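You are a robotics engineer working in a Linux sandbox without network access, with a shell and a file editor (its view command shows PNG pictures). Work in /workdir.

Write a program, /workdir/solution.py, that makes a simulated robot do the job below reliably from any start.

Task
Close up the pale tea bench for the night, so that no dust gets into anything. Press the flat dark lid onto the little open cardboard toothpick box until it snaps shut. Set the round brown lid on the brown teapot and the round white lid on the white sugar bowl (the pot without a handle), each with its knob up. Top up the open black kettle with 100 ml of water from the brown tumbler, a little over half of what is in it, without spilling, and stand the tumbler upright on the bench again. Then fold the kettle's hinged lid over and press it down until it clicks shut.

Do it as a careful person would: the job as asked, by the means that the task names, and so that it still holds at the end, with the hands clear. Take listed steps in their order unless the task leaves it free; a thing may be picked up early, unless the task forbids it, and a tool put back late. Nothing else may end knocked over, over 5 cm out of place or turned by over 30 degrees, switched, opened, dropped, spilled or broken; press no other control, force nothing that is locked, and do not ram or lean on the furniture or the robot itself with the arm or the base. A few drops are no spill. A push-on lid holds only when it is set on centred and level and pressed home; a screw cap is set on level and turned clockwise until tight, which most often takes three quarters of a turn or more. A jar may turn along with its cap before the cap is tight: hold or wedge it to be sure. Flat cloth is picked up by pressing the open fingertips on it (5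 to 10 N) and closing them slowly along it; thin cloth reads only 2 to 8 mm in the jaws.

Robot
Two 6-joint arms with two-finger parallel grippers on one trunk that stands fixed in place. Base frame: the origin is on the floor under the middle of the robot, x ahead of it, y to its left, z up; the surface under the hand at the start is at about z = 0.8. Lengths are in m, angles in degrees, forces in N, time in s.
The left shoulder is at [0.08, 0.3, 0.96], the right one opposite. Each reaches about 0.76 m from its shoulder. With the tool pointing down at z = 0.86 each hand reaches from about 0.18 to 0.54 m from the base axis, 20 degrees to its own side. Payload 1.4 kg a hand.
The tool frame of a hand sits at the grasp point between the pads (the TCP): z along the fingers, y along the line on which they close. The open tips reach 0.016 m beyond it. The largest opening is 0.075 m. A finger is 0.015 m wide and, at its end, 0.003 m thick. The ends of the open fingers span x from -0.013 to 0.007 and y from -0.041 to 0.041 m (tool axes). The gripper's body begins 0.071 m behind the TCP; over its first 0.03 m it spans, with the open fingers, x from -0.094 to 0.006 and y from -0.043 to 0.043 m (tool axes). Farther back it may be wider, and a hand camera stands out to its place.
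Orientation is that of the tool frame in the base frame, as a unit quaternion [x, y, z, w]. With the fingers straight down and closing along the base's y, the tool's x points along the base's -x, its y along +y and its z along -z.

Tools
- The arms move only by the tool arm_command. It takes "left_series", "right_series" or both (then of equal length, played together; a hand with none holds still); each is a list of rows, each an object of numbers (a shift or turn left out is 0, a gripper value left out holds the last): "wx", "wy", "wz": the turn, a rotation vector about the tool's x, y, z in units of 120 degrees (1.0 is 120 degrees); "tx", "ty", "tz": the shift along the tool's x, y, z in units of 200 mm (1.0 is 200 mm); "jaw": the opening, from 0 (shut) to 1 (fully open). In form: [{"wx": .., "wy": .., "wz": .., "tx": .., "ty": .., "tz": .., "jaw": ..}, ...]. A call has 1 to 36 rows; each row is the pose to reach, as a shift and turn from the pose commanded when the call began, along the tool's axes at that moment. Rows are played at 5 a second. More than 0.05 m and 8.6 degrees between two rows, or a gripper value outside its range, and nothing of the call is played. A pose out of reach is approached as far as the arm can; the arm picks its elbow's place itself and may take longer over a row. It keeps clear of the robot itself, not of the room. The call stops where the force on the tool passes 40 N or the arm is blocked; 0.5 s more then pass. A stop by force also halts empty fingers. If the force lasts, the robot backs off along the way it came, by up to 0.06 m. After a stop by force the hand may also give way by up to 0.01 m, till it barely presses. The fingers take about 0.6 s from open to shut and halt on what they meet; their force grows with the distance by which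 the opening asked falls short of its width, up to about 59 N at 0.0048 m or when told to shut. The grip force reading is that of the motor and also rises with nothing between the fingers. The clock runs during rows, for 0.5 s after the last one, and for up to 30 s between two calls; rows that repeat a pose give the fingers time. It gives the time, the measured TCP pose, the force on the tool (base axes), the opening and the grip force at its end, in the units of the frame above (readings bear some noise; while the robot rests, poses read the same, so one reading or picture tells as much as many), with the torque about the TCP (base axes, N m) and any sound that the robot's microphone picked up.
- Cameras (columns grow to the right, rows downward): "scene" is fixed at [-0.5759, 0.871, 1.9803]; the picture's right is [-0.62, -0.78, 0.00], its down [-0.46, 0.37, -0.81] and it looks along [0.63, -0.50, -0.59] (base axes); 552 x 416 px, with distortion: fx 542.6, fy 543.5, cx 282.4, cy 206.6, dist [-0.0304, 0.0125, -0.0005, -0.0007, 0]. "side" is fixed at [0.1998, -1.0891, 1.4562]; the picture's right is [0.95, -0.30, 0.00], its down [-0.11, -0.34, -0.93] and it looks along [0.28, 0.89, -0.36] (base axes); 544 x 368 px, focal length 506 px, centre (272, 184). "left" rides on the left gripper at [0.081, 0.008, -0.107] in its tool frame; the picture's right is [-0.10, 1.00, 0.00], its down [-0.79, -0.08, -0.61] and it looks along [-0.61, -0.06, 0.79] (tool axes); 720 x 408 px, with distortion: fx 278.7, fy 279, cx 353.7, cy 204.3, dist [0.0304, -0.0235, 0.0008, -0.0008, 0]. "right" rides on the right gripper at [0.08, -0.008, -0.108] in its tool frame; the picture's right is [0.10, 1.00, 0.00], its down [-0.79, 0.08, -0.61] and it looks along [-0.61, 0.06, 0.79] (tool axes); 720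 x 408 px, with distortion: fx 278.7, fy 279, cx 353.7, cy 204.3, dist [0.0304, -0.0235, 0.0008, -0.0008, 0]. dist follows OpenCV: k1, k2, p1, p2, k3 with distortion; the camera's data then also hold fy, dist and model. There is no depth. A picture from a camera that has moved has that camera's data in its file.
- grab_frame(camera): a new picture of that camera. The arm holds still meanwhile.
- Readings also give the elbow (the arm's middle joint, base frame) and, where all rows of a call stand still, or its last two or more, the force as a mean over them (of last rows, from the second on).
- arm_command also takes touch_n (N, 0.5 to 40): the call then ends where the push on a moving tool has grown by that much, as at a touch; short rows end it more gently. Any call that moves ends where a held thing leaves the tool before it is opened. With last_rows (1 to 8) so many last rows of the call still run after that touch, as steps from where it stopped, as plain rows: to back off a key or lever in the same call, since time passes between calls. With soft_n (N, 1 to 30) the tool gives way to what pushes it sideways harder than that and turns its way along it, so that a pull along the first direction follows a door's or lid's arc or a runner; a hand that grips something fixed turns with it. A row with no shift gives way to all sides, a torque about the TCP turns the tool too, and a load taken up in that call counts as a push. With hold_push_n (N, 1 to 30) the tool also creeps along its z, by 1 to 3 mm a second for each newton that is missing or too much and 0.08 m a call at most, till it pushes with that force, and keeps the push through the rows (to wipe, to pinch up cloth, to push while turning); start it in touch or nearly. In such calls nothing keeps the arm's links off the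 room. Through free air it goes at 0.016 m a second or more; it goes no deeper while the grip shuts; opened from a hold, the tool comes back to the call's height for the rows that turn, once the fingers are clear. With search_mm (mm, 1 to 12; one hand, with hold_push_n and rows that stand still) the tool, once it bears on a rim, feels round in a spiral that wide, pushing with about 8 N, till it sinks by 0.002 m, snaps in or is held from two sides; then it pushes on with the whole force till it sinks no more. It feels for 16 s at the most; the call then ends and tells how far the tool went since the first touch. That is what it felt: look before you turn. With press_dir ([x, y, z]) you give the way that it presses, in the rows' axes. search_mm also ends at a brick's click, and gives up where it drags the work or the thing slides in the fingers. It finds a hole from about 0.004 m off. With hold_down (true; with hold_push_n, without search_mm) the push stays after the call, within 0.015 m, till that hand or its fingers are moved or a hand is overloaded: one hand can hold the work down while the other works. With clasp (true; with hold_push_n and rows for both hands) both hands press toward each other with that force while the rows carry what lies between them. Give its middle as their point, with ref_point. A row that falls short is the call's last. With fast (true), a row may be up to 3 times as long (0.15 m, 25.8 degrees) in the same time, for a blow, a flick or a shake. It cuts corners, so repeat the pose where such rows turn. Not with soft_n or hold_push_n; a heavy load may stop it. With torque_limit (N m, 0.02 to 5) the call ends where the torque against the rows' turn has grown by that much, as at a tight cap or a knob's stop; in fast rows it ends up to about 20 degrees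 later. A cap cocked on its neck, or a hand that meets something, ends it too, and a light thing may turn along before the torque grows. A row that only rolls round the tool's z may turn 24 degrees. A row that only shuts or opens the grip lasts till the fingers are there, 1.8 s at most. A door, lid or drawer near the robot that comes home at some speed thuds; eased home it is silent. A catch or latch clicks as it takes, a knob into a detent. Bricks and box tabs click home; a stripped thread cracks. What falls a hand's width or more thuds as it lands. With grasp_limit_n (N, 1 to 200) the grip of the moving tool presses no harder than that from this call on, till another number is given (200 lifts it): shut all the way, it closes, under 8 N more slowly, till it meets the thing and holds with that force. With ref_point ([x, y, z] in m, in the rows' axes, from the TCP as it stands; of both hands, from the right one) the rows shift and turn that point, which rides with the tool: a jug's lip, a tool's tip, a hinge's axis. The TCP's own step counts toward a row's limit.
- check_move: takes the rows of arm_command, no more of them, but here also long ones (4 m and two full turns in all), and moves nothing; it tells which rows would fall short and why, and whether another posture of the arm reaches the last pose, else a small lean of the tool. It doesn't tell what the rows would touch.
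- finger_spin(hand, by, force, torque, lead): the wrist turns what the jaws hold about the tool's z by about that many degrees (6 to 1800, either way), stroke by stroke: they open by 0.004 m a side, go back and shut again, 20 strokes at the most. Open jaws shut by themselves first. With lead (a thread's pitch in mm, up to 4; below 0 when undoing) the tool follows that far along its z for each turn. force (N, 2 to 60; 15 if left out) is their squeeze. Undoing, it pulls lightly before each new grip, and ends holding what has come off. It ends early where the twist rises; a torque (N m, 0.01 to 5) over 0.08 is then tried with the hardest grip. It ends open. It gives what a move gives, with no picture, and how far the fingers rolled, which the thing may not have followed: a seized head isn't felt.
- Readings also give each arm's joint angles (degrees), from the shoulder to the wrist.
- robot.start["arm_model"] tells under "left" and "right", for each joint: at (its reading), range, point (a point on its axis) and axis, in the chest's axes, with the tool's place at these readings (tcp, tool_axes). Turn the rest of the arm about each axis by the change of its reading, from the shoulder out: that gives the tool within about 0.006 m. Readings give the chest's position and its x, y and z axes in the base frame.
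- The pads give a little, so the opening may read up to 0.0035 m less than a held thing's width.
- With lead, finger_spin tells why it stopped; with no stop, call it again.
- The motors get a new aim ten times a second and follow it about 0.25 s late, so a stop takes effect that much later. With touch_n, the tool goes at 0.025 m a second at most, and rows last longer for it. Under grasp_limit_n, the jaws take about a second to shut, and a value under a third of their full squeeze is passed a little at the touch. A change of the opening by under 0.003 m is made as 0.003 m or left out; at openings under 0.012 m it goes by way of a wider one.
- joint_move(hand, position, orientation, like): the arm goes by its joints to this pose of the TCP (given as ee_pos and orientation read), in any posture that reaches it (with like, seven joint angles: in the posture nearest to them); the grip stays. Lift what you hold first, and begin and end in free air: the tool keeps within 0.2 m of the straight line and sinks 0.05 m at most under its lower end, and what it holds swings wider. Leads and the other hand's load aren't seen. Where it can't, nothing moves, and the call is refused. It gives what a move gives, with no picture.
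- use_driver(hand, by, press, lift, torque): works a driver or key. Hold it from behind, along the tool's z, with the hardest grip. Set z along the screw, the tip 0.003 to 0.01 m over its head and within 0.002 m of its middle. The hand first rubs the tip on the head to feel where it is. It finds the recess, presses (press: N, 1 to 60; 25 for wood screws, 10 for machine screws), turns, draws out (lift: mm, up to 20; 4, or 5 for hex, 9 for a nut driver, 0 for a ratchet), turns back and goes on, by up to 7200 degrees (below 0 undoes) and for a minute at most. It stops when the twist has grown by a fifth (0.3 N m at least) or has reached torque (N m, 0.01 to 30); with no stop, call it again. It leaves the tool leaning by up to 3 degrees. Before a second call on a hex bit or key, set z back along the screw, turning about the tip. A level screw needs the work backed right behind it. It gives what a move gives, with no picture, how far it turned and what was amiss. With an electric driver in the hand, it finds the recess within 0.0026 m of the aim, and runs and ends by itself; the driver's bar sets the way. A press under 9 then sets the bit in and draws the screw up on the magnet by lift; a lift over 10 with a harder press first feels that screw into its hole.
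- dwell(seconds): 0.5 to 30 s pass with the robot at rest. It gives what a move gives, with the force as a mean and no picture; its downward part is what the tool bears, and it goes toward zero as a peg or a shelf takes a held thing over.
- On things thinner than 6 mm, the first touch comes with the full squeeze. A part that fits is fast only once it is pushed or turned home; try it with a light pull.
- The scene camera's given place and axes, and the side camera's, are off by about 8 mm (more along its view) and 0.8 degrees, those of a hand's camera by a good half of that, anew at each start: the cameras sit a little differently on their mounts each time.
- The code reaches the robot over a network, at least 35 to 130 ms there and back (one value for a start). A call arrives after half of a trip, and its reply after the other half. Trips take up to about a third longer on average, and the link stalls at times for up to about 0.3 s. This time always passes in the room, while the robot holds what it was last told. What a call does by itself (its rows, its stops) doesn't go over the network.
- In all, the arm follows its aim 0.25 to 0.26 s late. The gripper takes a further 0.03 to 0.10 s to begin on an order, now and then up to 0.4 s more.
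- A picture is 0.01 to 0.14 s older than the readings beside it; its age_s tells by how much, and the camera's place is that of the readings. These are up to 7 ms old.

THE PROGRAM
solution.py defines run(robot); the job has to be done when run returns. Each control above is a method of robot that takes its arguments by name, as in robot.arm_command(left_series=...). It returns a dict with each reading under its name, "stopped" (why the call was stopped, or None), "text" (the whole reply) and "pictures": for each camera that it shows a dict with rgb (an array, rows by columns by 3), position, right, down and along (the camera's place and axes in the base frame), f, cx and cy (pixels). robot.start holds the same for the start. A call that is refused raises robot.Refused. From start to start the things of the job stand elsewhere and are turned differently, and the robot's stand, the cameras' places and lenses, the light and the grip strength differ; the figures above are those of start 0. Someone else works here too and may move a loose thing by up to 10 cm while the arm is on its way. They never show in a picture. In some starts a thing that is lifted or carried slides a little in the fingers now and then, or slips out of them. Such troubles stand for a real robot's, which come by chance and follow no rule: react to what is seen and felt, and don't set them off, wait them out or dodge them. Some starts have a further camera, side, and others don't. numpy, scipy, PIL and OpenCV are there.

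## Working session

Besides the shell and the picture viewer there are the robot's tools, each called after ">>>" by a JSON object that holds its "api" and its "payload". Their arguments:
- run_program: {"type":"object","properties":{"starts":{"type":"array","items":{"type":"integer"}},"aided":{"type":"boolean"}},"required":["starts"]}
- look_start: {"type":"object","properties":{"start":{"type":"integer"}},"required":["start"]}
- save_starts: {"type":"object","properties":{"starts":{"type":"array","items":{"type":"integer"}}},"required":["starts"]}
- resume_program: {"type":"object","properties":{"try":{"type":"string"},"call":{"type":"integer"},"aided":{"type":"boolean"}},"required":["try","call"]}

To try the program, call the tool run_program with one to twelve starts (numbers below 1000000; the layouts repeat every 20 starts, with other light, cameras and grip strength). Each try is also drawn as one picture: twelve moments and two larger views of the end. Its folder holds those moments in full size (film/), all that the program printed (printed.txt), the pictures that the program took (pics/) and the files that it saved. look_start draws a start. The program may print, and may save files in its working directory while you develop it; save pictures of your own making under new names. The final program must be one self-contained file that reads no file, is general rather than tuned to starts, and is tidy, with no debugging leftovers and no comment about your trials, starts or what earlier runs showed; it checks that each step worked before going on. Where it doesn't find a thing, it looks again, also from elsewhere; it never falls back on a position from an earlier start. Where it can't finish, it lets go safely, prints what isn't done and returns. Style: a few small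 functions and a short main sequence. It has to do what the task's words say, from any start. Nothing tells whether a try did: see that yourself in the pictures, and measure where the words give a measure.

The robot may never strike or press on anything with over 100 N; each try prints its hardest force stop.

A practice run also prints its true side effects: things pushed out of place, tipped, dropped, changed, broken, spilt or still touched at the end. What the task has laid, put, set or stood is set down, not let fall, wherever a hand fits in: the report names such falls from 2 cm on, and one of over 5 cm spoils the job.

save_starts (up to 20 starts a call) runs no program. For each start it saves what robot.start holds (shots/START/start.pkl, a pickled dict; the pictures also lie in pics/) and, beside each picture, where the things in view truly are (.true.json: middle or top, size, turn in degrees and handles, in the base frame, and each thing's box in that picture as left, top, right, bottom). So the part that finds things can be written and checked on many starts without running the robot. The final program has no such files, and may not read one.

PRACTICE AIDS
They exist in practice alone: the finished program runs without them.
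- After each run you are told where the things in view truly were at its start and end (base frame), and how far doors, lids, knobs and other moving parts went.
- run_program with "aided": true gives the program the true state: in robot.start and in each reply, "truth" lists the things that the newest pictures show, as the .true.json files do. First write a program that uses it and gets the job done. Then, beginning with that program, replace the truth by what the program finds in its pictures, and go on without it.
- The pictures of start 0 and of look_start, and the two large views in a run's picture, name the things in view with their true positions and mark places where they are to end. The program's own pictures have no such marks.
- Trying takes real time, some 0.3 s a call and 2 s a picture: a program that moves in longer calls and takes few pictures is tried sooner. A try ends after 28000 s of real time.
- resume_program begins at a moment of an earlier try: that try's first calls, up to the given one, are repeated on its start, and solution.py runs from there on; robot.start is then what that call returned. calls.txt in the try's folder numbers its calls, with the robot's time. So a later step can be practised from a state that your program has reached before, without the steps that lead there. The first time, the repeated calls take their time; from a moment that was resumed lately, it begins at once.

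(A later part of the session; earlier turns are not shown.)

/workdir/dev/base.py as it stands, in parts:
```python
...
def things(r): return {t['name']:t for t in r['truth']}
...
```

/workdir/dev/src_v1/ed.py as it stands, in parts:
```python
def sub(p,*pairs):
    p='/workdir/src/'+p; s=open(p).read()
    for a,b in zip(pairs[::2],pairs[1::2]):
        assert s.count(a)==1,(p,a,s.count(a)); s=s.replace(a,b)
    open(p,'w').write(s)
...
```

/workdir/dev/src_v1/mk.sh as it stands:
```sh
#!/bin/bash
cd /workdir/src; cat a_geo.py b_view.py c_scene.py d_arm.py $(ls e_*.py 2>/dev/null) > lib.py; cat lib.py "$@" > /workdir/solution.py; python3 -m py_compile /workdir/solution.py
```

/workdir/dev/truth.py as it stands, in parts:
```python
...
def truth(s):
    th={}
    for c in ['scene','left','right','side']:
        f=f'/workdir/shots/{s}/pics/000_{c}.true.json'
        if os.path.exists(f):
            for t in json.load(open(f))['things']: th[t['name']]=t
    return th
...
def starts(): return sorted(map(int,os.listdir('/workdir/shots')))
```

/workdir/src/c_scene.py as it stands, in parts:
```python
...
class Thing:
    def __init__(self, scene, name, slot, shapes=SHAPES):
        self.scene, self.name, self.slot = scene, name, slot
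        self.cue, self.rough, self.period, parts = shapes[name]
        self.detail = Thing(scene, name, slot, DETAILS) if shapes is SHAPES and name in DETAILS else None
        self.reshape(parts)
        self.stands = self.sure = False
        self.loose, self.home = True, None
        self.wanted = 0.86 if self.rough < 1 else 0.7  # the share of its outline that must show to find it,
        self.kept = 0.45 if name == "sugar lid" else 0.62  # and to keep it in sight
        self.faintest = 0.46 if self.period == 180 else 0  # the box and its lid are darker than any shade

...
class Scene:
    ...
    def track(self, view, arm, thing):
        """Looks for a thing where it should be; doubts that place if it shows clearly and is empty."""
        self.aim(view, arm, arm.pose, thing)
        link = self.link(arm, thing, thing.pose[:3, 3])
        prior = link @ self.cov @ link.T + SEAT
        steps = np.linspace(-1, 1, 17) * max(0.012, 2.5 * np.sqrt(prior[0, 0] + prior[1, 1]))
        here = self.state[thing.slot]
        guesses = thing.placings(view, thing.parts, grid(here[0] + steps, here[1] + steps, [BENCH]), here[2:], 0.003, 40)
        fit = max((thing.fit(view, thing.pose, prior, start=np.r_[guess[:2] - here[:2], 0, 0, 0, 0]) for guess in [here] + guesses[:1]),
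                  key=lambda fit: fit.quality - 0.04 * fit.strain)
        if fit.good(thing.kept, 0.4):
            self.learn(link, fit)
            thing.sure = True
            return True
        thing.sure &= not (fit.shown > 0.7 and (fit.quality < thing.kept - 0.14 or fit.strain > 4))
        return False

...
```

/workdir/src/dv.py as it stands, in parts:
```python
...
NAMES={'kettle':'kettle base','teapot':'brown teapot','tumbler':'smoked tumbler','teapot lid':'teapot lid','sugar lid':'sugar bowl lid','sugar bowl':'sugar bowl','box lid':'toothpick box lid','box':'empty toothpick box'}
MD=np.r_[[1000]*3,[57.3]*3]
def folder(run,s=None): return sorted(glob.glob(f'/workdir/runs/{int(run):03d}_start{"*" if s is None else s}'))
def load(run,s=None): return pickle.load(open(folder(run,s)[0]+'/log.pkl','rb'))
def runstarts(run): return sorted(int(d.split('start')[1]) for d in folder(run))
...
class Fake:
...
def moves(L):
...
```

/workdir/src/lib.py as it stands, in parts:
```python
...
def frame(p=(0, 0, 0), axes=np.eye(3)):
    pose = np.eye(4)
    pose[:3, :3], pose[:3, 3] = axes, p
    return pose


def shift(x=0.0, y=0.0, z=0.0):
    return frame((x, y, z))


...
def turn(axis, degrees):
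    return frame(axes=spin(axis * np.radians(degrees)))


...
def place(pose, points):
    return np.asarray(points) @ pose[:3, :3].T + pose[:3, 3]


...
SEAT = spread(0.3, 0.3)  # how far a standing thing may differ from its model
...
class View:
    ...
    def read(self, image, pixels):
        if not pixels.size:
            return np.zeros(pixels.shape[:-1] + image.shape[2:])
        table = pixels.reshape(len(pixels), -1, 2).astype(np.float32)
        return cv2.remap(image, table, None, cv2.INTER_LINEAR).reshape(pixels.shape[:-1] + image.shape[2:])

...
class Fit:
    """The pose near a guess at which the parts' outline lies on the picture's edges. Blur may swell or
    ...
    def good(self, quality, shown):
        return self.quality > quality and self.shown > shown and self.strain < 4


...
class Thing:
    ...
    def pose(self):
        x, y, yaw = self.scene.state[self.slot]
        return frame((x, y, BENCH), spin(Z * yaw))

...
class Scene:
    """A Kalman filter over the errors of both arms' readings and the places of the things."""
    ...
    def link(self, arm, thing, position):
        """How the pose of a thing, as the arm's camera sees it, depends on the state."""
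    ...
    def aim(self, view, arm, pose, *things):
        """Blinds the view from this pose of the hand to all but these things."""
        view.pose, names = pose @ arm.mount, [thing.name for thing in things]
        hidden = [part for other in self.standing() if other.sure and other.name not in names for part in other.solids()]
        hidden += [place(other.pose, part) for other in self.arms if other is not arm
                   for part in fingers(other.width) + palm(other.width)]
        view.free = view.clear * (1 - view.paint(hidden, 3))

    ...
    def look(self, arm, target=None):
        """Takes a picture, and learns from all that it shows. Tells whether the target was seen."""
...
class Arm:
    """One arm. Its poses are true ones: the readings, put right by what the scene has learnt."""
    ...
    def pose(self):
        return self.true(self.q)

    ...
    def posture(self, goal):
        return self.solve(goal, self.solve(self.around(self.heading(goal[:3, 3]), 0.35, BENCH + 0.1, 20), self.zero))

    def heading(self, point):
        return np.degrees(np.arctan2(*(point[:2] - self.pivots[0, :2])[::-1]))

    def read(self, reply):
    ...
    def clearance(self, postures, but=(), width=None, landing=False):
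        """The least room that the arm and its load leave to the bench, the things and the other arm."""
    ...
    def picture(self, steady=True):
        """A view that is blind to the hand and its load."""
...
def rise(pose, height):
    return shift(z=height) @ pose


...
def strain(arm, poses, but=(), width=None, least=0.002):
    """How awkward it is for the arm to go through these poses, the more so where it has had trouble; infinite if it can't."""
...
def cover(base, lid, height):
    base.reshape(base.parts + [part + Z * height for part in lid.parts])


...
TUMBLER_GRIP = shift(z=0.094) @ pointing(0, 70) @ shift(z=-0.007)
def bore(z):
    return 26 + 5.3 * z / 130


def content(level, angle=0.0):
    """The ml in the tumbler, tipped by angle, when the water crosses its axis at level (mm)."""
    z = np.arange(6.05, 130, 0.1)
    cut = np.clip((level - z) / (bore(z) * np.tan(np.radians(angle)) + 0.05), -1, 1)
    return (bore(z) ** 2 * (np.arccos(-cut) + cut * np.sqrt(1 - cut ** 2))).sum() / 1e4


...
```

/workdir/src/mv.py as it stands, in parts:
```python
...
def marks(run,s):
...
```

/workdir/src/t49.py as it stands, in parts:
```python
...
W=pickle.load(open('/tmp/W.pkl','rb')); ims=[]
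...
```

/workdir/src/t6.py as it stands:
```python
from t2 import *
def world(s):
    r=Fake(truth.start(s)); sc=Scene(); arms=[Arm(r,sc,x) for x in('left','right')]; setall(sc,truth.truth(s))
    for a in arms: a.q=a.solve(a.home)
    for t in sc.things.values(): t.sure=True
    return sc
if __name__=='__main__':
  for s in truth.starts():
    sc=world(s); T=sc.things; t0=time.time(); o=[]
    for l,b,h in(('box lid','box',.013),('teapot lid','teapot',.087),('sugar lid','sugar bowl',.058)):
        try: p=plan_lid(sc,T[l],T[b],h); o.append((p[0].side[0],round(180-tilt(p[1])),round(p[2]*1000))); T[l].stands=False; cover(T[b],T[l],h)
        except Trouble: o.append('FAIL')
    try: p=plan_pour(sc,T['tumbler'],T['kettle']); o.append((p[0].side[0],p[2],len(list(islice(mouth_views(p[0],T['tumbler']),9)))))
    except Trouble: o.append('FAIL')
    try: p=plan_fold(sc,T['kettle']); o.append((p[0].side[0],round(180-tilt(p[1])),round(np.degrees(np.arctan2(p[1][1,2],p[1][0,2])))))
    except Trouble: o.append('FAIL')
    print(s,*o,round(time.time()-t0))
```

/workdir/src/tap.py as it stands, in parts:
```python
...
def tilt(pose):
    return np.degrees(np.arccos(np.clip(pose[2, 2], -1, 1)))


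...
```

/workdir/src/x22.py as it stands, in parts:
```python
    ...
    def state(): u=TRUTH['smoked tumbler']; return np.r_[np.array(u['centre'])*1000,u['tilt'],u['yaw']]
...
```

```bash
cd /workdir/src; export OMP_NUM_THREADS=1; cat mv.py; cat dv.py; python3 mv.py 64 60 35 36 44; cp ../view/a.png ../view/b.png; python3 mv.py 64 58 36 37 38 48 49
```

```text
"mv.py run start i j k... : pictures with overlays of the marks (state before the picture is used) and after"
from dv import *
def marks(run,s):
    L=load(run,s); r=Fake(L[0][2]); sc=Scene(); arms={x:Arm(r,sc,x) for x in('left','right')}; T={t['name']:t for t in r.start.get('truth',[])}; n=0
    for name,kw,q in L[1:]:
        if name=='mark':
            sc.state=q['state'].copy(); sc.cov=q['cov'].astype(float)
            for a,qq,w in zip(sc.arms,q['q'],q['w']): a.q=qq; a.width=w; a.thing=None
            for a,l in zip(sc.arms,q.get('lash',[0,0])): a.lash=l
            a=arms[q['side']]; a.thing=q['thing'] and sc.things[q['thing']]; a.held=q['held']; a.mount=q.get('mount',a.mount)
            if q['lid']!=sc.lid_angle: sc.swing_lid(q['lid'])
            for k,(st,su,lo,np_) in q['flags'].items():
                t=sc.things[k]; t.stands,t.sure,t.loose=st,su,lo
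                if np_>len(t.parts):
                    l,h={'box':('box lid',.013),'teapot':('teapot lid',.087),'sugar bowl':('sugar lid',.058)}[k]; cover(t,sc.things[l],h)
            yield n,sc,a,T
        else:
            for t in q.get('truth',[]) or []: T[t['name']]=t
            if name=='grab_frame': r.frame=q; n+=1
def overlay(sc,a,g=.5,knob=False):
    v=a.picture(); im=show(v,sc,[t.detail.solids() for t in sc.standing() if t.detail],gamma=g)
    if a.thing: dots(im,v.project(v.outline([place(a.pose,p) for p in a.load],70)[0]),(255,0,0))
    return im
if __name__=='__main__':
    run,s=sys.argv[1:3]; want=list(map(int,sys.argv[3:])); ims=[]
    for n,sc,a,T in marks(run,s):
        if n in want:
            im=overlay(sc,a,knob=True); cv2.putText(im,str(n)+a.side[0],(5,20),0,.7,(255,255,0),2); ims.append(im)
        elif a.bench_colour is None: a.picture()
    sheet(ims,2)
import sys,glob,pickle,time; sys.path.insert(0,'/workdir/dev')
from lib import *
from vw import sheet,plot
np.set_printoptions(precision=1,suppress=True,linewidth=200)
NAMES={'kettle':'kettle base','teapot':'brown teapot','tumbler':'smoked tumbler','teapot lid':'teapot lid','sugar lid':'sugar bowl lid','sugar bowl':'sugar bowl','box lid':'toothpick box lid','box':'empty toothpick box'}
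MD=np.r_[[1000]*3,[57.3]*3]
def folder(run,s=None): return sorted(glob.glob(f'/workdir/runs/{int(run):03d}_start{"*" if s is None else s}'))
def load(run,s=None): return pickle.load(open(folder(run,s)[0]+'/log.pkl','rb'))
def runstarts(run): return sorted(int(d.split('start')[1]) for d in folder(run))
def decode(r): return {**r,'pictures':{c:{**p,'rgb':cv2.imdecode(p['rgb'],1)} for c,p in r['pictures'].items()}}
class Fake:
    def __init__(s,st): s.start=st
    def dwell(s,seconds): return None
    def grab_frame(s,camera): return decode(s.frame)
_read=Arm.read
Arm.read=lambda a,r: r and _read(a,r)
def replay(L):
    "yields (scene, arm, truth) at each picture; arm.picture() gives it"
    r=Fake(L[0][2]); sc=Scene(); arms={s:Arm(r,sc,s) for s in('left','right')}; T={t['name']:t for t in r.start.get('truth',[])}
    for name,kw,q in L[1:]:
        if name=='mark': continue
        for t in q.get('truth',[]) or []: T[t['name']]=t
        if name=='grab_frame':
            if kw['camera'] in arms: r.frame=q; yield sc,arms[kw['camera']],T
        elif 'left_ee_pos' in q:
            for a in arms.values(): a.read(q)
def dots(im,uv,col):
    for u,v in uv:
        if abs(u)<900 and abs(v)<900: cv2.circle(im,(int(u*16),int(v*16)),12,col,-1,cv2.LINE_AA,4)
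def show(v,sc=None,parts=(),gamma=.7):
    im=(255*(np.clip(v.rgb,0,255)/255.)**gamma).astype(np.uint8)
    for P in ([t.solids() for t in sc.standing()] if sc else [])+list(parts): dots(im,v.project(v.outline(P,70)[0]),(0,255,0))
    return im
def terr(t,T):
    u=T.get(NAMES[t.name])
    if not u: return np.full(3,np.nan)
    c=np.array(u['centre'][:2]); 
    if t.name=='teapot': c=c+.003*np.array([np.cos(np.radians(u['yaw'])),np.sin(np.radians(u['yaw']))])
    dy=(np.degrees(t.scene.state[t.slot][2])-u['yaw']+t.period/2)%t.period-t.period/2 if t.period else 0
    return np.r_[(t.pose[:2,3]-c)*1000,dy]
def pics(run,s=None): return [decode(q)['pictures'][kw['camera']]['rgb'] for n,kw,q in load(run,s) if n=='grab_frame']
def gam(i,g=.6): return (255*(i/255.)**g).astype(np.uint8)
def moves(L):
    "yields (index, arm, kw, reply) after each arm_command, with arm.command tracked"
    r=Fake(L[0][2]); sc=Scene(); arms={s:Arm(r,sc,s) for s in('left','right')}; n=0
    for name,kw,q in L[1:]:
        if name=='mark': continue
        n+=1
        if 'left_ee_pos' in q:
            for a in arms.values(): a.read(q)
        for s,a in arms.items():
            if name=='arm_command' and s+'_series' in kw:
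                w=kw[s+'_series'][-1]; a.command=a.reading if q['stopped'] else a.command@nudge(np.eye(4),np.array([w[k] for k in('tx','ty','tz','wx','wy','wz')])*np.repeat([.2,np.radians(120)],3)); yield n,a,kw,q

def tilt(pose):
    return np.degrees(np.arccos(np.clip(pose[2, 2], -1, 1)))
```

View /workdir/view/b.png

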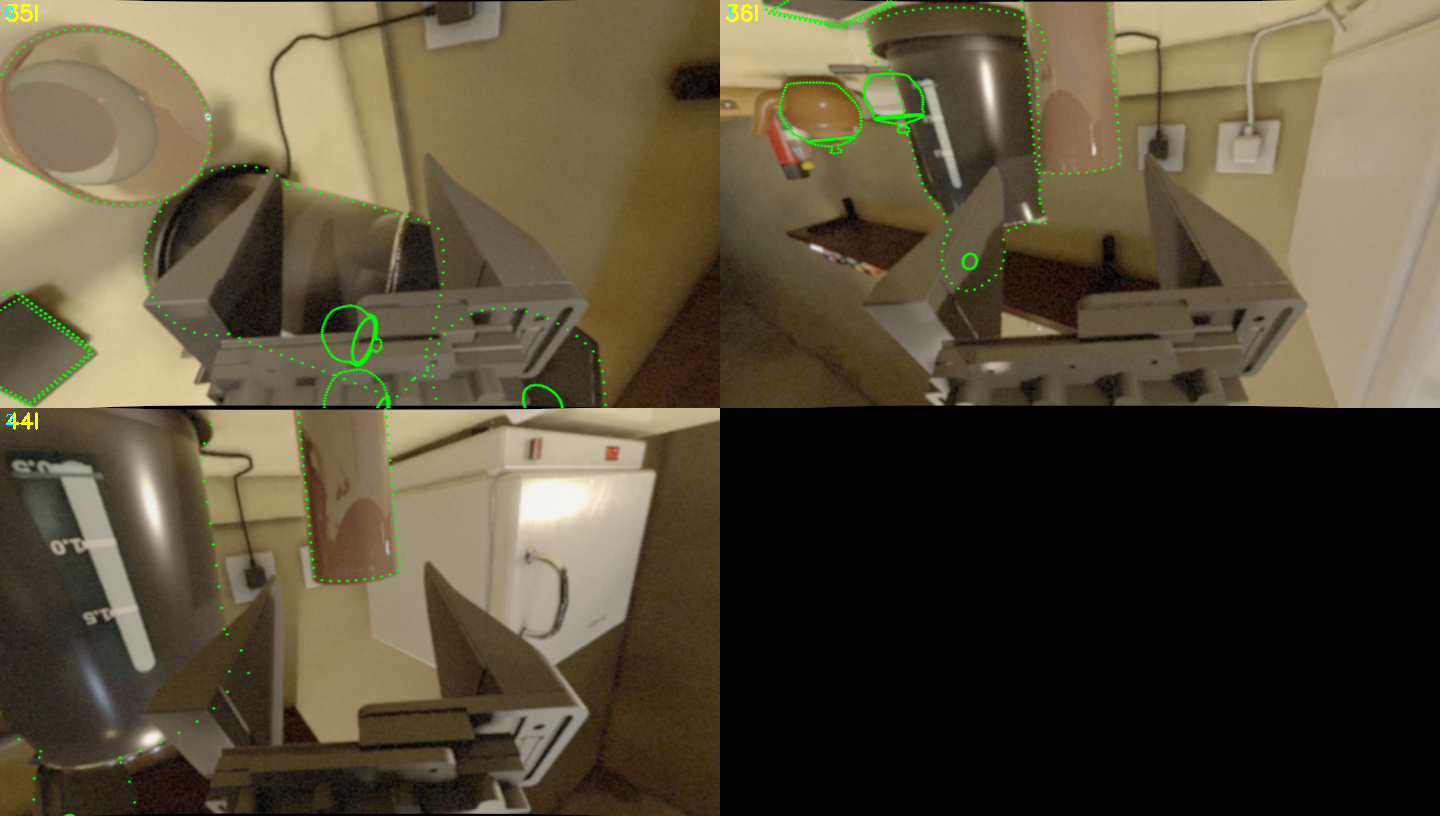

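View /workdir/view/a.png

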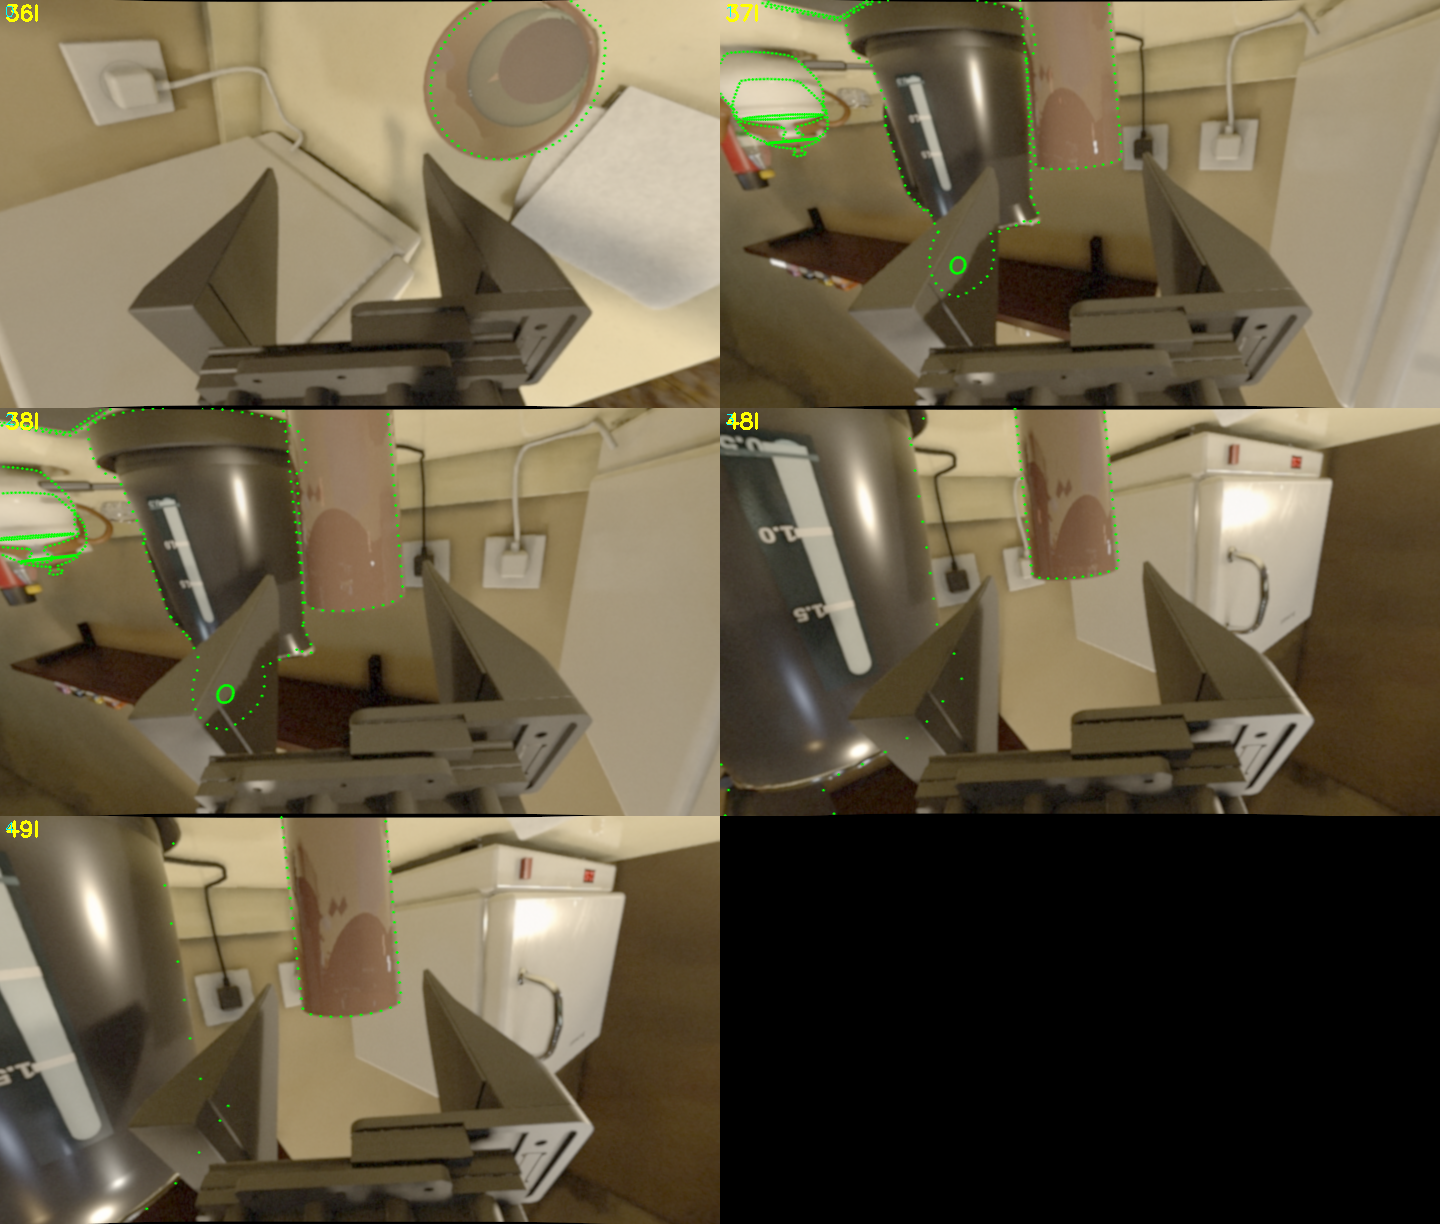

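```bash
cd /workdir/src; export OMP_NUM_THREADS=1; cat > t84.py <<'E'
"tumbler approach views: quality/shown by cue"
from mv import *
for run in sys.argv[1:]:
  for s in runstarts(run):
    o=[]
    for n,sc,a,T in marks(run,s):
        t=sc.things['tumbler']
        if a.bench_colour is None: a.picture()
        if not t.stands or a.thing: continue
        loc=place(inv(a.pose),place(t.pose,Z*.094))
        if abs(loc[0])<.02 and abs(loc[1])<.02 and .03<loc[2]<.12 and 60<180-tilt(a.pose)<80:
            v=a.picture(); link=sc.link(a,t,t.pose[:3,3]); prior=link@sc.cov@link.T+SEAT+np.diag([4e-6,4e-6,0,0,0,0])
            x='p%d'%n
            for masked in (1,0):
                sc.aim(v,a,a.pose,t,*([] if masked else [sc.things['kettle']]))
                for cue in('smoke','pink'):
                    f=Fit(v,t.parts,cue,t.rough,t.pose,prior); x+=' %s %.2f/%.2f'%(cue[0],f.quality,f.shown)
            o.append(x)
    print(run,s,' | '.join(o),flush=True)
E
python3 t84.py 64 62
```

```text
64 40 p36 s 0.83/0.44 p 0.82/0.44 s 0.78/0.73 p 0.85/0.73 | p37 s 0.88/0.44 p 0.90/0.43 s 0.80/0.73 p 0.88/0.72 | p44 s 0.79/0.42 p 0.85/0.42 s 0.80/0.71 p 0.87/0.71
64 58 p37 s 0.80/0.46 p 0.84/0.46 s 0.78/0.67 p 0.87/0.67 | p38 s 0.90/0.39 p 0.79/0.41 s 0.81/0.67 p 0.81/0.67 | p48 s 0.84/0.67 p 0.45/0.67 s 0.84/0.67 p 0.45/0.67 | p49 s 0.88/0.67 p 0.56/0.67 s 0.88/0.67 p 0.56/0.67 | p58 s 0.90/0.68 p 0.39/0.68 s 0.90/0.68 p 0.39/0.68
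64 60 p36 s 0.85/0.42 p 0.89/0.41 s 0.72/0.69 p 0.92/0.68 | p44 s 0.92/0.68 p 0.52/0.68 s 0.92/0.68 p 0.52/0.68 | p45 s 0.94/0.68 p 0.57/0.68 s 0.94/0.68 p 0.57/0.68 | p52 s 0.93/0.68 p 0.50/0.68 s 0.93/0.68 p 0.50/0.68
64 64 p29 s 0.86/0.75 p 0.36/0.75 s 0.86/0.75 p 0.36/0.75 | p30 s 0.87/0.76 p 0.50/0.76 s 0.87/0.76 p 0.50/0.76 | p37 s 0.84/0.73 p 0.39/0.74 s 0.84/0.73 p 0.39/0.74
64 66 p34 s 0.92/0.71 p 0.64/0.71 s 0.92/0.71 p 0.64/0.71 | p35 s 0.93/0.69 p 0.73/0.70 s 0.93/0.69 p 0.73/0.70 | p42 s 0.92/0.70 p 0.53/0.70 s 0.92/0.70 p 0.53/0.70
64 74 p35 s 0.87/0.67 p 0.76/0.67 s 0.87/0.67 p 0.76/0.67 | p36 s 0.90/0.70 p 0.76/0.71 s 0.90/0.70 p 0.76/0.71 | p43 s 0.91/0.68 p 0.77/0.70 s 0.91/0.68 p 0.77/0.70
64 76 p35 s 0.94/0.47 p 0.98/0.47 s 0.78/0.75 p 0.98/0.75 | p36 s 0.95/0.47 p 0.98/0.47 s 0.93/0.76 p 0.98/0.76 | p44 s 0.93/0.42 p 0.99/0.43 s 0.83/0.73 p 0.99/0.72
64 84 p29 s 0.84/0.67 p 0.29/0.68 s 0.84/0.67 p 0.29/0.68 | p30 s 0.87/0.67 p 0.46/0.67 s 0.87/0.67 p 0.46/0.67 | p38 s 0.88/0.69 p 0.40/0.69 s 0.88/0.69 p 0.40/0.69
62 40 p66 s 0.92/0.72 p 0.42/0.72 s 0.92/0.72 p 0.42/0.72 | p67 s 0.92/0.72 p 0.47/0.72 s 0.92/0.72 p 0.47/0.72 | p74 s 0.94/0.73 p 0.47/0.72 s 0.94/0.73 p 0.47/0.72
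62 48 p35 s 0.92/0.76 p 0.53/0.76 s 0.92/0.76 p 0.53/0.76 | p36 s 0.95/0.75 p 0.67/0.76 s 0.95/0.75 p 0.67/0.76 | p43 s 0.94/0.74 p 0.43/0.74 s 0.94/0.74 p 0.43/0.74
62 52 p29 s 0.91/0.73 p 0.50/0.73 s 0.91/0.73 p 0.50/0.73 | p30 s 0.95/0.73 p 0.48/0.72 s 0.95/0.73 p 0.48/0.72 | p37 s 0.80/0.73 p 0.32/0.73 s 0.80/0.73 p 0.32/0.73 | p41 s 0.87/0.73 p 0.25/0.73 s 0.87/0.73 p 0.25/0.73 | p42 s 0.84/0.73 p 0.41/0.74 s 0.84/0.73 p 0.41/0.74 | p50 s 0.90/0.73 p 0.51/0.73 s 0.90/0.73 p 0.51/0.73
62 53 p31 s 0.89/0.75 p 0.58/0.75 s 0.89/0.75 p 0.58/0.75 | p32 s 0.93/0.74 p 0.64/0.75 s 0.93/0.74 p 0.64/0.75 | p39 s 0.93/0.75 p 0.46/0.74 s 0.93/0.75 p 0.46/0.74
62 54 p35 s 0.90/0.67 p 0.70/0.67 s 0.90/0.67 p 0.70/0.67 | p36 s 0.92/0.67 p 0.70/0.68 s 0.92/0.67 p 0.70/0.68 | p44 s 0.93/0.67 p 0.61/0.67 s 0.93/0.67 p 0.61/0.67
62 55 p31 s 0.92/0.66 p 0.68/0.66 s 0.92/0.66 p 0.68/0.66 | p32 s 0.89/0.68 p 0.77/0.68 s 0.89/0.68 p 0.77/0.68 | p39 s 0.95/0.67 p 0.68/0.68 s 0.95/0.67 p 0.68/0.68
62 56 p39 s 0.85/0.44 p 0.89/0.44 s 0.71/0.72 p 0.89/0.72 | p40 s 0.86/0.43 p 0.84/0.43 s 0.69/0.72 p 0.88/0.71 | p47 s 0.89/0.43 p 0.86/0.43 s 0.72/0.72 p 0.86/0.72
62 57 p30 s 0.93/0.72 p 0.57/0.72 s 0.93/0.72 p 0.57/0.72 | p31 s 0.94/0.67 p 0.68/0.68 s 0.94/0.67 p 0.68/0.68 | p38 s 0.94/0.70 p 0.63/0.70 s 0.94/0.70 p 0.63/0.70
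```

```bash
cd /workdir/src; export OMP_NUM_THREADS=1; cat > t85.py <<'E'
"replay one look: fits of track"
from mv import *
import lib
run,s,p,name=sys.argv[1:5]
for n,sc,a,T in marks(run,s):
    if a.bench_colour is None: a.picture()
    if n==int(p):
        old=lib.Thing.fit
        def fit(t,*x,**k):
            f=old(t,*x,**k); print(t.name,'q %.2f shown %.2f strain %.1f'%(f.quality,f.shown,f.strain),f.step*MD); return f
        lib.Thing.fit=fit
        print(sc.look(a,sc.things[name])); break
E
python3 t85.py 64 60 36 tumbler; python3 t85.py 64 58 38 tumbler
```

```text
box q 0.16 shown 0.39 strain 0.4 [-0.  -0.7  0.8 -0.1  0.  -0. ]
sugar bowl q 0.77 shown 0.46 strain 2.1 [-0.4  2.6 -9.3  0.9  0.1  0. ]
teapot q 0.81 shown 1.00 strain 1.2 [ 2.7  0.3 -1.   0.2 -0.1  0.2]
teapot q 0.80 shown 1.00 strain 1.2 [ 2.7  0.3 -1.   0.2 -0.1  0.2]
kettle q 0.87 shown 0.36 strain 0.3 [-0.  -0.2 -0.3 -0.   0.  -0.1]
kettle q 0.87 shown 0.36 strain 0.3 [-0.  -0.2 -0.3 -0.   0.  -0.1]
tumbler q 0.81 shown 0.40 strain 0.6 [-0.2  1.7  0.7  0.1 -0.1 -0. ]
tumbler q 0.82 shown 0.39 strain 0.5 [-0.6  0.3  0.7  0.1 -0.1  0. ]
tumbler q 0.79 shown 0.39 strain 0.3 [-7.7 -0.1  0.1  0.  -0.   0. ]
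tumbler q 0.39 shown 0.66 strain 1.1 [ 15.  -27.9   0.3  -0.    0.1   0. ]
tumbler q 0.26 shown 0.46 strain 0.2 [-3.2  3.6 -0.2 -0.  -0.   0. ]
False
box q 1.00 shown 0.18 strain 1.1 [ 0.7  1.4 -1.5  0.3 -0.1  0. ]
sugar bowl q 0.36 shown 0.21 strain 0.3 [ 0.2  0.3 -0.7  0.1 -0.   0. ]
teapot q 0.86 shown 0.39 strain 1.1 [ 0.6  0.9 -4.2  0.4  0.   0.1]
kettle q 0.84 shown 0.41 strain 0.3 [ 0.1  0.4 -0.4  0.1 -0.  -0. ]
kettle q 0.84 shown 0.41 strain 0.3 [ 0.1  0.4 -0.4  0.1 -0.  -0. ]
tumbler q 0.89 shown 0.39 strain 0.3 [-0.4  0.3  0.2  0.   0.   0. ]
tumbler q 0.89 shown 0.39 strain 0.3 [-0.4  0.3  0.2  0.   0.   0. ]
tumbler q 0.90 shown 0.40 strain 0.3 [ 3.  -9.6  0.  -0.   0.  -0. ]
tumbler q 0.91 shown 0.40 strain 0.5 [-15.5  -0.2   0.1   0.    0.    0. ]
tumbler q 0.46 shown 0.67 strain 0.8 [-20.8  10.2  -0.   -0.    0.    0. ]
tumbler q 0.50 shown 1.00 strain 1.2 [ 34.3 -10.4   0.2   0.1  -0.   -0. ]
False
```

```bash
cd /workdir/src; export OMP_NUM_THREADS=1; cat > t86.py <<'E'
from t6 import *
for s in truth.starts():
    sc=world(s); T=sc.things
    for l,b,h in(('box lid','box',.013),('teapot lid','teapot',.087),('sugar lid','sugar bowl',.058)): T[l].stands=False; cover(T[b],T[l],h)
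    a=sc.arms[0]; t=T['tumbler']; o=[]
    for aside in (-30,-15,0,15,30):
        tool=frame(t.pose[:3,3])@turn(Z,a.heading(t.pose[:3,3])+aside)@TUMBLER_GRIP; P=[tool,tool@shift(z=-.09),rise(tool,.22)]
        c=strain(a,P,[t]); o.append('%d: %.2f r%.0f'%(aside,c,a.clearance([a.posture(p) for p in P],[t],None,True)*1000 if c<np.inf else -1))
    print(s,t.pose[:2,3]*1000,*o,sep='  ')
E
python3 t86.py
```

```text
0  [530. 330.]  -30: 5.40 r12  -15: 10.41 r12  0: 12.71 r12  15: 9.53 r15  30: 5.86 r11
2  [580. 280.]  -30: 2.73 r12  -15: 5.21 r12  0: 6.62 r12  15: 5.21 r12  30: 0.92 r32
3  [630. 230.]  -30: 2.23 r12  -15: 2.16 r12  0: 2.56 r12  15: 2.16 r12  30: 0.43 r28
4  [530. 380.]  -30: 4.98 r12  -15: 9.68 r12  0: 11.87 r12  15: 7.87 r32  30: 3.21 r22
5  [580. 280.]  -30: 2.74 r12  -15: 5.22 r12  0: 6.64 r12  15: 5.22 r12  30: 0.93 r32
6  [630. 330.]  -30: 2.23 r12  -15: 2.25 r12  0: 2.72 r12  15: 0.89 r17  30: 0.43 r32
7  [530. 280.]  -30: 5.42 r12  -15: 10.44 r12  0: 12.75 r12  15: 10.44 r12  30: 3.62 r32
8  [480. 330.]  -30: 9.56 r12  -15: 17.03 r12  0: 20.18 r12  15: 15.37 r20  30: 7.76 r32
9  [580. 230.]  -30: 2.60 r12  -15: 4.86 r12  0: 6.19 r12  15: 4.86 r12  30: 0.79 r27
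10  [630. 230.]  -30: 2.23 r12  -15: 2.15 r12  0: 2.56 r12  15: 2.15 r12  30: 0.43 r28
11  [530. 230.]  -30: 5.11 r12  -15: 9.89 r12  0: 12.12 r12  15: 9.89 r12  30: 3.30 r25
12  [480. 380.]  -30: 8.97 r12  -15: 16.12 r12  0: 19.16 r12  15: 14.30 r32  30: 7.16 r31
13  [580. 330.]  -30: 2.71 r12  -15: 5.15 r12  0: 6.55 r12  15: 3.69 r18  30: 0.90 r32
14  [530. 230.]  -30: 5.11 r12  -15: 9.90 r12  0: 12.13 r12  15: 9.91 r12  30: 3.30 r25
15  [580. 280.]  -30: 2.73 r12  -15: 5.19 r12  0: 6.60 r12  15: 5.19 r12  30: 0.91 r32
16  [530. 330.]  -30: 5.40 r12  -15: 10.40 r12  0: 12.71 r12  15: 8.88 r18  30: 5.87 r11
17  [630. 330.]  -30: 2.23 r12  -15: 2.25 r12  0: 2.72 r12  15: 0.88 r17  30: 0.43 r32
18  [580. 380.]  -30: 2.56 r12  -15: 4.74 r12  0: 6.05 r12  15: 5.20 r11  30: 3.03 r11
19  [580. 380.]  -30: 2.56 r12  -15: 4.73 r12  0: 6.03 r12  15: 2.92 r30  30: 0.75 r32
```

```bash
cd /workdir/src; cat > /tmp/p.py <<'E'
from ed import *
sub('c_scene.py','''        self.wanted = 0.86 if self.rough < 1 else 0.7  # the share of its outline that must show to find it,
        self.kept = 0.45 if name == "sugar lid" else 0.62  # and to keep it in sight
''','''        self.wanted = 0.86 if self.rough < 1 else 0.7  # how well its outline must fit to find it,
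        self.kept = 0.45 if name == "sugar lid" else 0.62  # how well to keep it in sight,
        self.glimpse = 0.3 if name == "tumbler" else 0.4  # and how much of it must show for that
''','fit.good(thing.kept, 0.4)','fit.good(thing.kept, thing.glimpse)')
E
PYTHONPATH=. python3 /tmp/p.py; ./mk.sh tap.py; export OMP_NUM_THREADS=1; python3 t85.py 64 60 36 tumbler | tail -3; python3 t85.py 64 58 38 tumbler | tail -3; cat t55.py t56.py | head -50; grep -l "water_level" t*.py
```

```text
tumbler q 0.81 shown 0.40 strain 0.6 [-0.2  1.7  0.7  0.1 -0.1 -0. ]
tumbler q 0.82 shown 0.39 strain 0.5 [-0.6  0.3  0.7  0.1 -0.1  0. ]
True
tumbler q 0.89 shown 0.39 strain 0.3 [-0.4  0.3  0.2  0.   0.   0. ]
tumbler q 0.89 shown 0.39 strain 0.3 [-0.4  0.3  0.2  0.   0.   0. ]
True
"hook_on: estimate vs truth"
from dv import *
import re
for run in sys.argv[1:]:
  for s in runstarts(run):
    N=[l.split() for l in open(folder(run,s)[0]+'/notes.txt')]
    H={int(l[0]):(l[4],' '.join(N[i+1][3:5]),int(N[i+1][0])-int(l[0])) for i,l in enumerate(N) if len(l)>4 and l[3]=='hook_on' and i+1<len(N)}
    if not H: continue
    T={}; L=load(run,s); b0=None
    for n,a,kw,q in moves(L):
        for t in q.get('truth',[]) or []: T[t['name']]=t
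        if NAMES['box'] not in T or NAMES['box lid'] not in T: continue
        l,b=T[NAMES['box lid']],T[NAMES['box']]; R=spin(-Z*np.radians(b['yaw']))
        if n+8 in H: b0=np.array(b['centre'])
        if n in H: print(run,s,n,H[n],R@(np.array(l['centre'])-b['centre'])*1000-[0,0,7],(l['yaw']-b['yaw']+90)%180-90,l['tilt'],b['tilt'],'slack %.1f'%(a.slack*1000),'moved',b0 is not None and R@(b['centre']-b0)*1000,'w%.0f'%(a.width*1000))
        if n>max(H): break
"standing vs hanging box in resumed runs: t56.py origRun:start:resumedRun"
from mv import *
import mv
def joined(orig,s,run):
    L=load(orig,s); M=load(run,s); return [L[0]]+[e for e in L[1:12] if e[0]!='mark']+M[1:],L
ims=[]
for spec in sys.argv[1:]:
    orig,s,run=spec.split(':'); L=load(orig,s); M=load(run,s); _l=mv.load
    mv.load=lambda *a:[L[0]]+M[1:]
    for n,sc,a,T in marks(run,s):
        a.bench_colour=np.array([1.1,1,.7]); box=sc.things['box']; v=a.picture(); box.sure=True
        if n==1: under=inv(a.pose)@box.pose
        sc.aim(v,a,a.pose,box)
        o=[]
        for g in (box.pose,a.pose@under):
            f=box.fit(v,g,spread(2.5,3)); o.append('q%.2f sh%.2f st%.1f'%(f.quality,f.shown,f.strain))
        im=show(v,None,[box.solids()],.5); dots(im,v.project(v.outline([place(a.pose@under,box.parts[0])],50)[0]),(255,0,0)); ims.append(cv2.resize(im[20:290,220:490],None,fx=1.4,fy=1.4))
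        print(spec,n,o,sc.look(a,box),box.pose[:2,3]*1000)
    mv.load=_l
sheet(ims,4)
t10.py
t47.py
t49.py
```

```bash
cd /workdir/src; export OMP_NUM_THREADS=1; cat t49.py; cat > t87.py <<'E'
"pour: true tilt vs left"
from dv import *
R=[]
for run in sys.argv[1:]:
  for s in runstarts(run):
    N=[l.split() for l in open(folder(run,s)[0]+'/notes.txt')]
    P=[l for l in N if len(l)>5 and l[3]=='pour' and l[4]!='TROUBLE']; W=[(int(l[0]),float(l[4])) for l in N if len(l)==5 and l[3]=='measure_water']
    if not P: continue
    end=int(P[0][0]); left=[w for n,w in W if n>end][:1]; full=W[0][1]
    if not left: continue
    T={}; tl=[]; rd=[]
    for n,a,kw,q in moves(load(run,s)):
        for t in q.get('truth',[]) or []: T[t['name']]=t
        if end-18<n<=end and NAMES['tumbler'] in T: tl.append((T[NAMES['tumbler']]['tilt'],q['time_s']))
    tl=np.array(tl); k=tl[:,0]>60
    print(run,s,'hd',P[0][4],'cmd',P[0][5],'full',full,'left',left[0],tl[k,0],'dur %.1f'%np.ptp(tl[k,1]))
    R.append((float(P[0][5]),np.sort(tl[:,0])[-3:].mean(),left[0],full))
R=np.array(R); print('tilt err mean %.2f sd %.2f'%((R[:,1]-R[:,0]).mean(),(R[:,1]-R[:,0]).std()),'left sd %.1f'%R[:,2].std(),np.polyfit(R[:,1],R[:,2],1),'resid %.1f'%(R[:,2]-np.polyval(np.polyfit(R[:,1],R[:,2],1),R[:,1])).std())
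print([ (a,round(content(130-bore(130)*np.tan(np.radians(a)),a),1)) for a in (70,72,73,74,75,76)])
E
python3 t87.py 61 62 64
```

```text
"radial profiles about the fitted water edge"
from dv import *
import lib
FITS=[]; _F=lib.Fit
class F2(_F):
    def __init__(s,*a,**k): super().__init__(*a,**k); FITS.append((s,a[1]))
lib.Fit=F2
W=pickle.load(open('/tmp/W.pkl','rb')); ims=[]
for i in map(int,sys.argv[1:]):
    key,v,pose=W[i]; FITS.clear(); l=water_level(v,pose); e=FITS[-1][0]
    a=np.linspace(0,2*np.pi,300); r=np.linspace(bore(l)-8,bore(l)+4,100)
    P=np.stack([r[:,None]*np.cos(a),r[:,None]*np.sin(a),l+0*r[:,None]*a],-1)/1000
    px=v.project(place(e.pose,P)); im=gam(np.clip(v.read(v.rgb,px),0,255),.7)
    rows=[im]
    for c in('water','dark'):
        x=v.read(v.cues[c],px); lo,hi=np.percentile(x,[2,98]); rows.append(np.repeat(np.clip((x-lo)/(hi-lo)*255,0,255).astype(np.uint8)[...,None],3,2))
    for x in rows: x[66,::6]=(0,255,0)
    im=np.vstack(rows).copy(); cv2.putText(im,'%s %.1f'%(key,content(l)),(40,20),0,.5,(255,255,0),1); ims.append(cv2.resize(im,None,fx=1.5,fy=1.5))
sheet(ims,4)
61 40 hd 50 cmd 74.3 full 181.3 left 79.7 [69. 72. 73. 74. 75. 75. 75. 75.] dur 6.3
61 44 hd 50 cmd 74.0 full 183.5 left 82.6 [68. 71. 73. 73. 74. 74. 74. 74.] dur 6.9
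61 46 hd 65 cmd 74.4 full 180.3 left 79.1 [69. 72. 73. 74. 74. 75. 74. 74.] dur 6.1
61 47 hd 50 cmd 74.5 full 180.2 left 80.1 [69. 71. 73. 74. 74. 74. 74. 74.] dur 6.2
61 48 hd 50 cmd 74.0 full 183.9 left 85.9 [67. 70. 72. 72. 73. 73. 74. 73.] dur 6.5
61 49 hd 50 cmd 74.5 full 180.3 left 75.1 [69. 71. 73. 74. 74. 74. 74. 75.] dur 6.5
61 50 hd 70 cmd 74.3 full 181.6 left 84.0 [68. 71. 72. 73. 74. 74. 74. 74.] dur 5.9
61 51 hd 50 cmd 74.7 full 178.8 left 75.9 [69. 72. 73. 74. 74. 75. 75. 75.] dur 6.1
62 40 hd 50 cmd 74.2 full 182.0 left 89.5 [67. 70. 72. 72. 73. 73. 73. 73.] dur 6.2
62 48 hd 50 cmd 74.5 full 180.1 left 82.8 [69. 71. 72. 73. 74. 74. 74. 74.] dur 6.3
62 52 hd 50 cmd 74.4 full 180.8 left 97.4 [66. 69. 71. 71. 72. 73. 72. 72.] dur 6.8
62 53 hd 50 cmd 74.4 full 180.6 left 83.6 [68. 71. 72. 73. 73. 74. 74. 74.] dur 6.4
62 54 hd 50 cmd 74.7 full 178.5 left 76.2 [69. 72. 73. 74. 74. 75. 75. 75.] dur 7.0
62 55 hd 50 cmd 74.2 full 181.9 left 88.6 [68. 70. 72. 73. 73. 74. 74. 74.] dur 6.0
62 56 hd 50 cmd 74.5 full 180.3 left 78.8 [69. 72. 73. 74. 74. 75. 75. 75.] dur 5.7
62 57 hd 65 cmd 74.4 full 180.3 left 81.8 [68. 71. 72. 74. 74. 74. 74. 74.] dur 6.5
64 40 hd 50 cmd 74.3 full 181.2 left 79.5 [68. 71. 73. 74. 74. 74. 75. 75.] dur 6.0
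64 58 hd 55 cmd 74.4 full 180.4 left 81.8 [68. 71. 73. 73. 73. 74. 74. 74.] dur 6.7
64 60 hd 50 cmd 74.5 full 180.3 left 79.7 [68. 71. 72. 73. 74. 74. 75. 74.] dur 6.1
64 64 hd 50 cmd 74.4 full 180.5 left 74.9 [69. 72. 73. 74. 74. 75. 75. 75.] dur 6.1
64 66 hd 65 cmd 74.4 full 180.6 left 78.3 [69. 71. 73. 74. 74. 74. 75. 74.] dur 6.1
64 74 hd 50 cmd 74.2 full 181.9 left 89.4 [68. 70. 72. 73. 73. 73. 74. 74.] dur 6.5
64 76 hd 50 cmd 74.3 full 181.1 left 72.4 [69. 71. 73. 73. 74. 75. 75. 75.] dur 6.4
64 84 hd 50 cmd 74.3 full 181.1 left 82.0 [69. 71. 73. 73. 74. 74. 75. 74.] dur 5.6
tilt err mean -0.17 sd 0.61 left sd 5.5 [ -7.4 633.4] resid 2.5
[(70, np.float64(102.6)), (72, np.float64(87.2)), (73, np.float64(79.6)), (74, np.float64(72.1)), (75, np.float64(64.8)), (76, np.float64(57.7))]
```

```bash
cd /workdir/src; export OMP_NUM_THREADS=1; cat > t88.py <<'E'
"pour: estimated vs true tilt"
from dv import *
R=[]
for run in sys.argv[1:]:
  for s in runstarts(run):
    N=[l.split() for l in open(folder(run,s)[0]+'/notes.txt')]
    P=[l for l in N if len(l)>5 and l[3]=='pour' and l[4]!='TROUBLE']; W=[(int(l[0]),float(l[4])) for l in N if len(l)==5 and l[3]=='measure_water']
    if not P: continue
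    end=int(P[0][0]); left=[w for n,w in W if n>end][:1]
    if not left: continue
    L=load(run,s); r=Fake(L[0][2]); sc=Scene(); arms=[Arm(r,sc,x) for x in('left','right')]; a=arms[0]; n=0; T={}; o=[]; held=None; up=[]
    for name,kw,q in L[1:]:
        if name=='mark': sc.state=q['state'].copy(); held=q['held'] if q['thing']=='tumbler' else None; a.lash=q['lash'][0]; continue
        n+=1
        for t in q.get('truth',[]) or []: T[t['name']]=t
        if 'left_ee_pos' in q: a.read(q)
        if n>end: break
        if name=='arm_command' and held is not None:
            o.append((tilt(a.pose@held),T[NAMES['tumbler']]['tilt'],q['left_grip_force'],q['left_grip_width']*1000))
    o=np.array(o); k=o[:,0]>60; e=(o[:,1]-o[:,0])
    print(run,s,'cmd',P[0][5],'est max %.1f'%o[:,0].max(),'true-est %.2f'%e[k].mean(),'at42 %.1f'%e[(o[:,0]>38)&(o[:,0]<50)].mean(),'left',left[0],'grip %.0f w %.1f'%tuple(o[k][-1,2:]),(sc.state[:6]*57.3))
    R.append((float(P[0][5]),np.sort(o[:,0])[-3:].mean(),e[k].mean(),left[0],o[k][-1,2],*sc.state[:6]*57.3))
R=np.array(R); print('est-cmd %.2f sd %.2f'%((R[:,1]-R[:,0]).mean(),(R[:,1]-R[:,0]).std()),'true-est %.2f sd %.2f'%(R[:,2].mean(),R[:,2].std()))
np.set_printoptions(precision=2); print(np.corrcoef(R.T)[2]); print(np.polyfit(R[:,1]+R[:,2],R[:,3],1),(R[:,3]-np.polyval(np.polyfit(R[:,1]+R[:,2],R[:,3],1),R[:,1]+R[:,2])).std())
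E
python3 t88.py 61 62 64
```

```text
61 40 cmd 74.3 est max 74.6 true-est 0.59 at42 0.0 left 79.7 grip 46 w 64.7 [-0.2  0.1 -0.5  4.6 -2.2  3.6]
61 44 cmd 74.0 est max 74.4 true-est 0.06 at42 0.1 left 82.6 grip 46 w 64.2 [-0.3  0.7 -0.1 -1.8 -1.  -2.2]
61 46 cmd 74.4 est max 74.8 true-est 0.14 at42 -0.0 left 79.1 grip 51 w 65.1 [ 0.3  0.4 -0.2 -0.1  1.2 -0.3]
61 47 cmd 74.5 est max 74.6 true-est -0.23 at42 -0.1 left 80.1 grip 52 w 66.0 [ 0.1  0.4 -0.2 -2.3  0.  -0.9]
61 48 cmd 74.0 est max 74.5 true-est -0.83 at42 -0.9 left 85.9 grip 45 w 64.8 [-0.4 -0.3  0.3  2.9  0.7 -2.3]
61 49 cmd 74.5 est max 74.7 true-est -0.04 at42 0.1 left 75.1 grip 50 w 65.5 [-0.3  0.1  0.   1.3  0.8 -2.5]
61 50 cmd 74.3 est max 74.4 true-est -0.27 at42 -0.2 left 84.0 grip 47 w 65.5 [ 0.   0.5 -0.7 -1.3  0.9 -0.3]
61 51 cmd 74.7 est max 74.9 true-est 0.11 at42 0.1 left 75.9 grip 52 w 65.4 [ 0.1  0.5 -0.6 -2.9 -0.8  3.7]
62 40 cmd 74.2 est max 74.4 true-est -1.20 at42 -0.9 left 89.5 grip 47 w 65.3 [-0.4 -0.4 -0.4  4.4 -1.9  3.6]
62 48 cmd 74.5 est max 74.7 true-est -0.46 at42 -0.5 left 82.8 grip 44 w 64.8 [-0.4 -0.1  0.3  2.8  0.6 -2.3]
62 52 cmd 74.4 est max 74.8 true-est -2.23 at42 -2.1 left 97.4 grip 42 w 63.9 [-0.5  0.3 -0.3 -1.1 -0.2 -2.1]
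62 53 cmd 74.4 est max 74.7 true-est -0.63 at42 -0.7 left 83.6 grip 51 w 64.1 [-0.3  0.   0.2  2.4 -0.3 -1.3]
62 54 cmd 74.7 est max 74.8 true-est 0.10 at42 0.0 left 76.2 grip 44 w 65.1 [ 0.1  0.1  0.2 -4.9 -0.9  2.5]
62 55 cmd 74.2 est max 74.3 true-est -0.57 at42 -1.0 left 88.6 grip 52 w 65.5 [ 0.2 -0.  -0.2 -0.9  0.6  1.2]
62 56 cmd 74.5 est max 74.7 true-est 0.33 at42 0.2 left 78.8 grip 45 w 65.7 [ 0.3  0.4 -0.2  1.3  1.1  2.2]
62 57 cmd 74.4 est max 74.6 true-est -0.30 at42 -0.2 left 81.8 grip 50 w 64.8 [ 0.5  0.3 -0.3  0.3  2.  -1. ]
64 40 cmd 74.3 est max 74.5 true-est 0.08 at42 0.1 left 79.5 grip 47 w 65.7 [ 0.1  0.3 -0.8  4.2 -1.7  4. ]
64 58 cmd 74.4 est max 74.7 true-est -0.52 at42 -0.3 left 81.8 grip 50 w 64.0 [ 0.6  0.2  0.  -3.2  2.9 -1.3]
64 60 cmd 74.5 est max 75.0 true-est -0.39 at42 -0.4 left 79.7 grip 47 w 64.8 [ 0.   0.3 -0.7  4.2 -1.7  4.1]
64 64 cmd 74.4 est max 74.9 true-est 0.29 at42 0.1 left 74.9 grip 45 w 64.2 [-0.5  0.5 -0.2 -2.  -1.1 -2. ]
64 66 cmd 74.4 est max 74.6 true-est 0.05 at42 -0.3 left 78.3 grip 50 w 65.1 [ 0.2  0.2 -0.3  0.1  1.5 -0.2]
64 74 cmd 74.2 est max 74.4 true-est -0.68 at42 -0.8 left 89.4 grip 44 w 64.8 [ 0.4  0.1  0.3 -5.2 -0.7  2.8]
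64 76 cmd 74.3 est max 74.9 true-est 0.15 at42 0.3 left 72.4 grip 46 w 65.6 [ 0.4  0.3 -0.2  1.3  1.4  2.9]
64 84 cmd 74.3 est max 74.5 true-est -0.08 at42 -0.1 left 82.0 grip 46 w 64.2 [-0.5  0.4 -0.2 -1.9 -1.4 -2.4]
est-cmd 0.09 sd 0.07 true-est -0.27 sd 0.58
[ 0.22  0.07  1.   -0.87  0.25  0.28  0.41 -0.2  -0.01 -0.03  0.23]
[ -8.27 695.18] 2.1206876184565093
```

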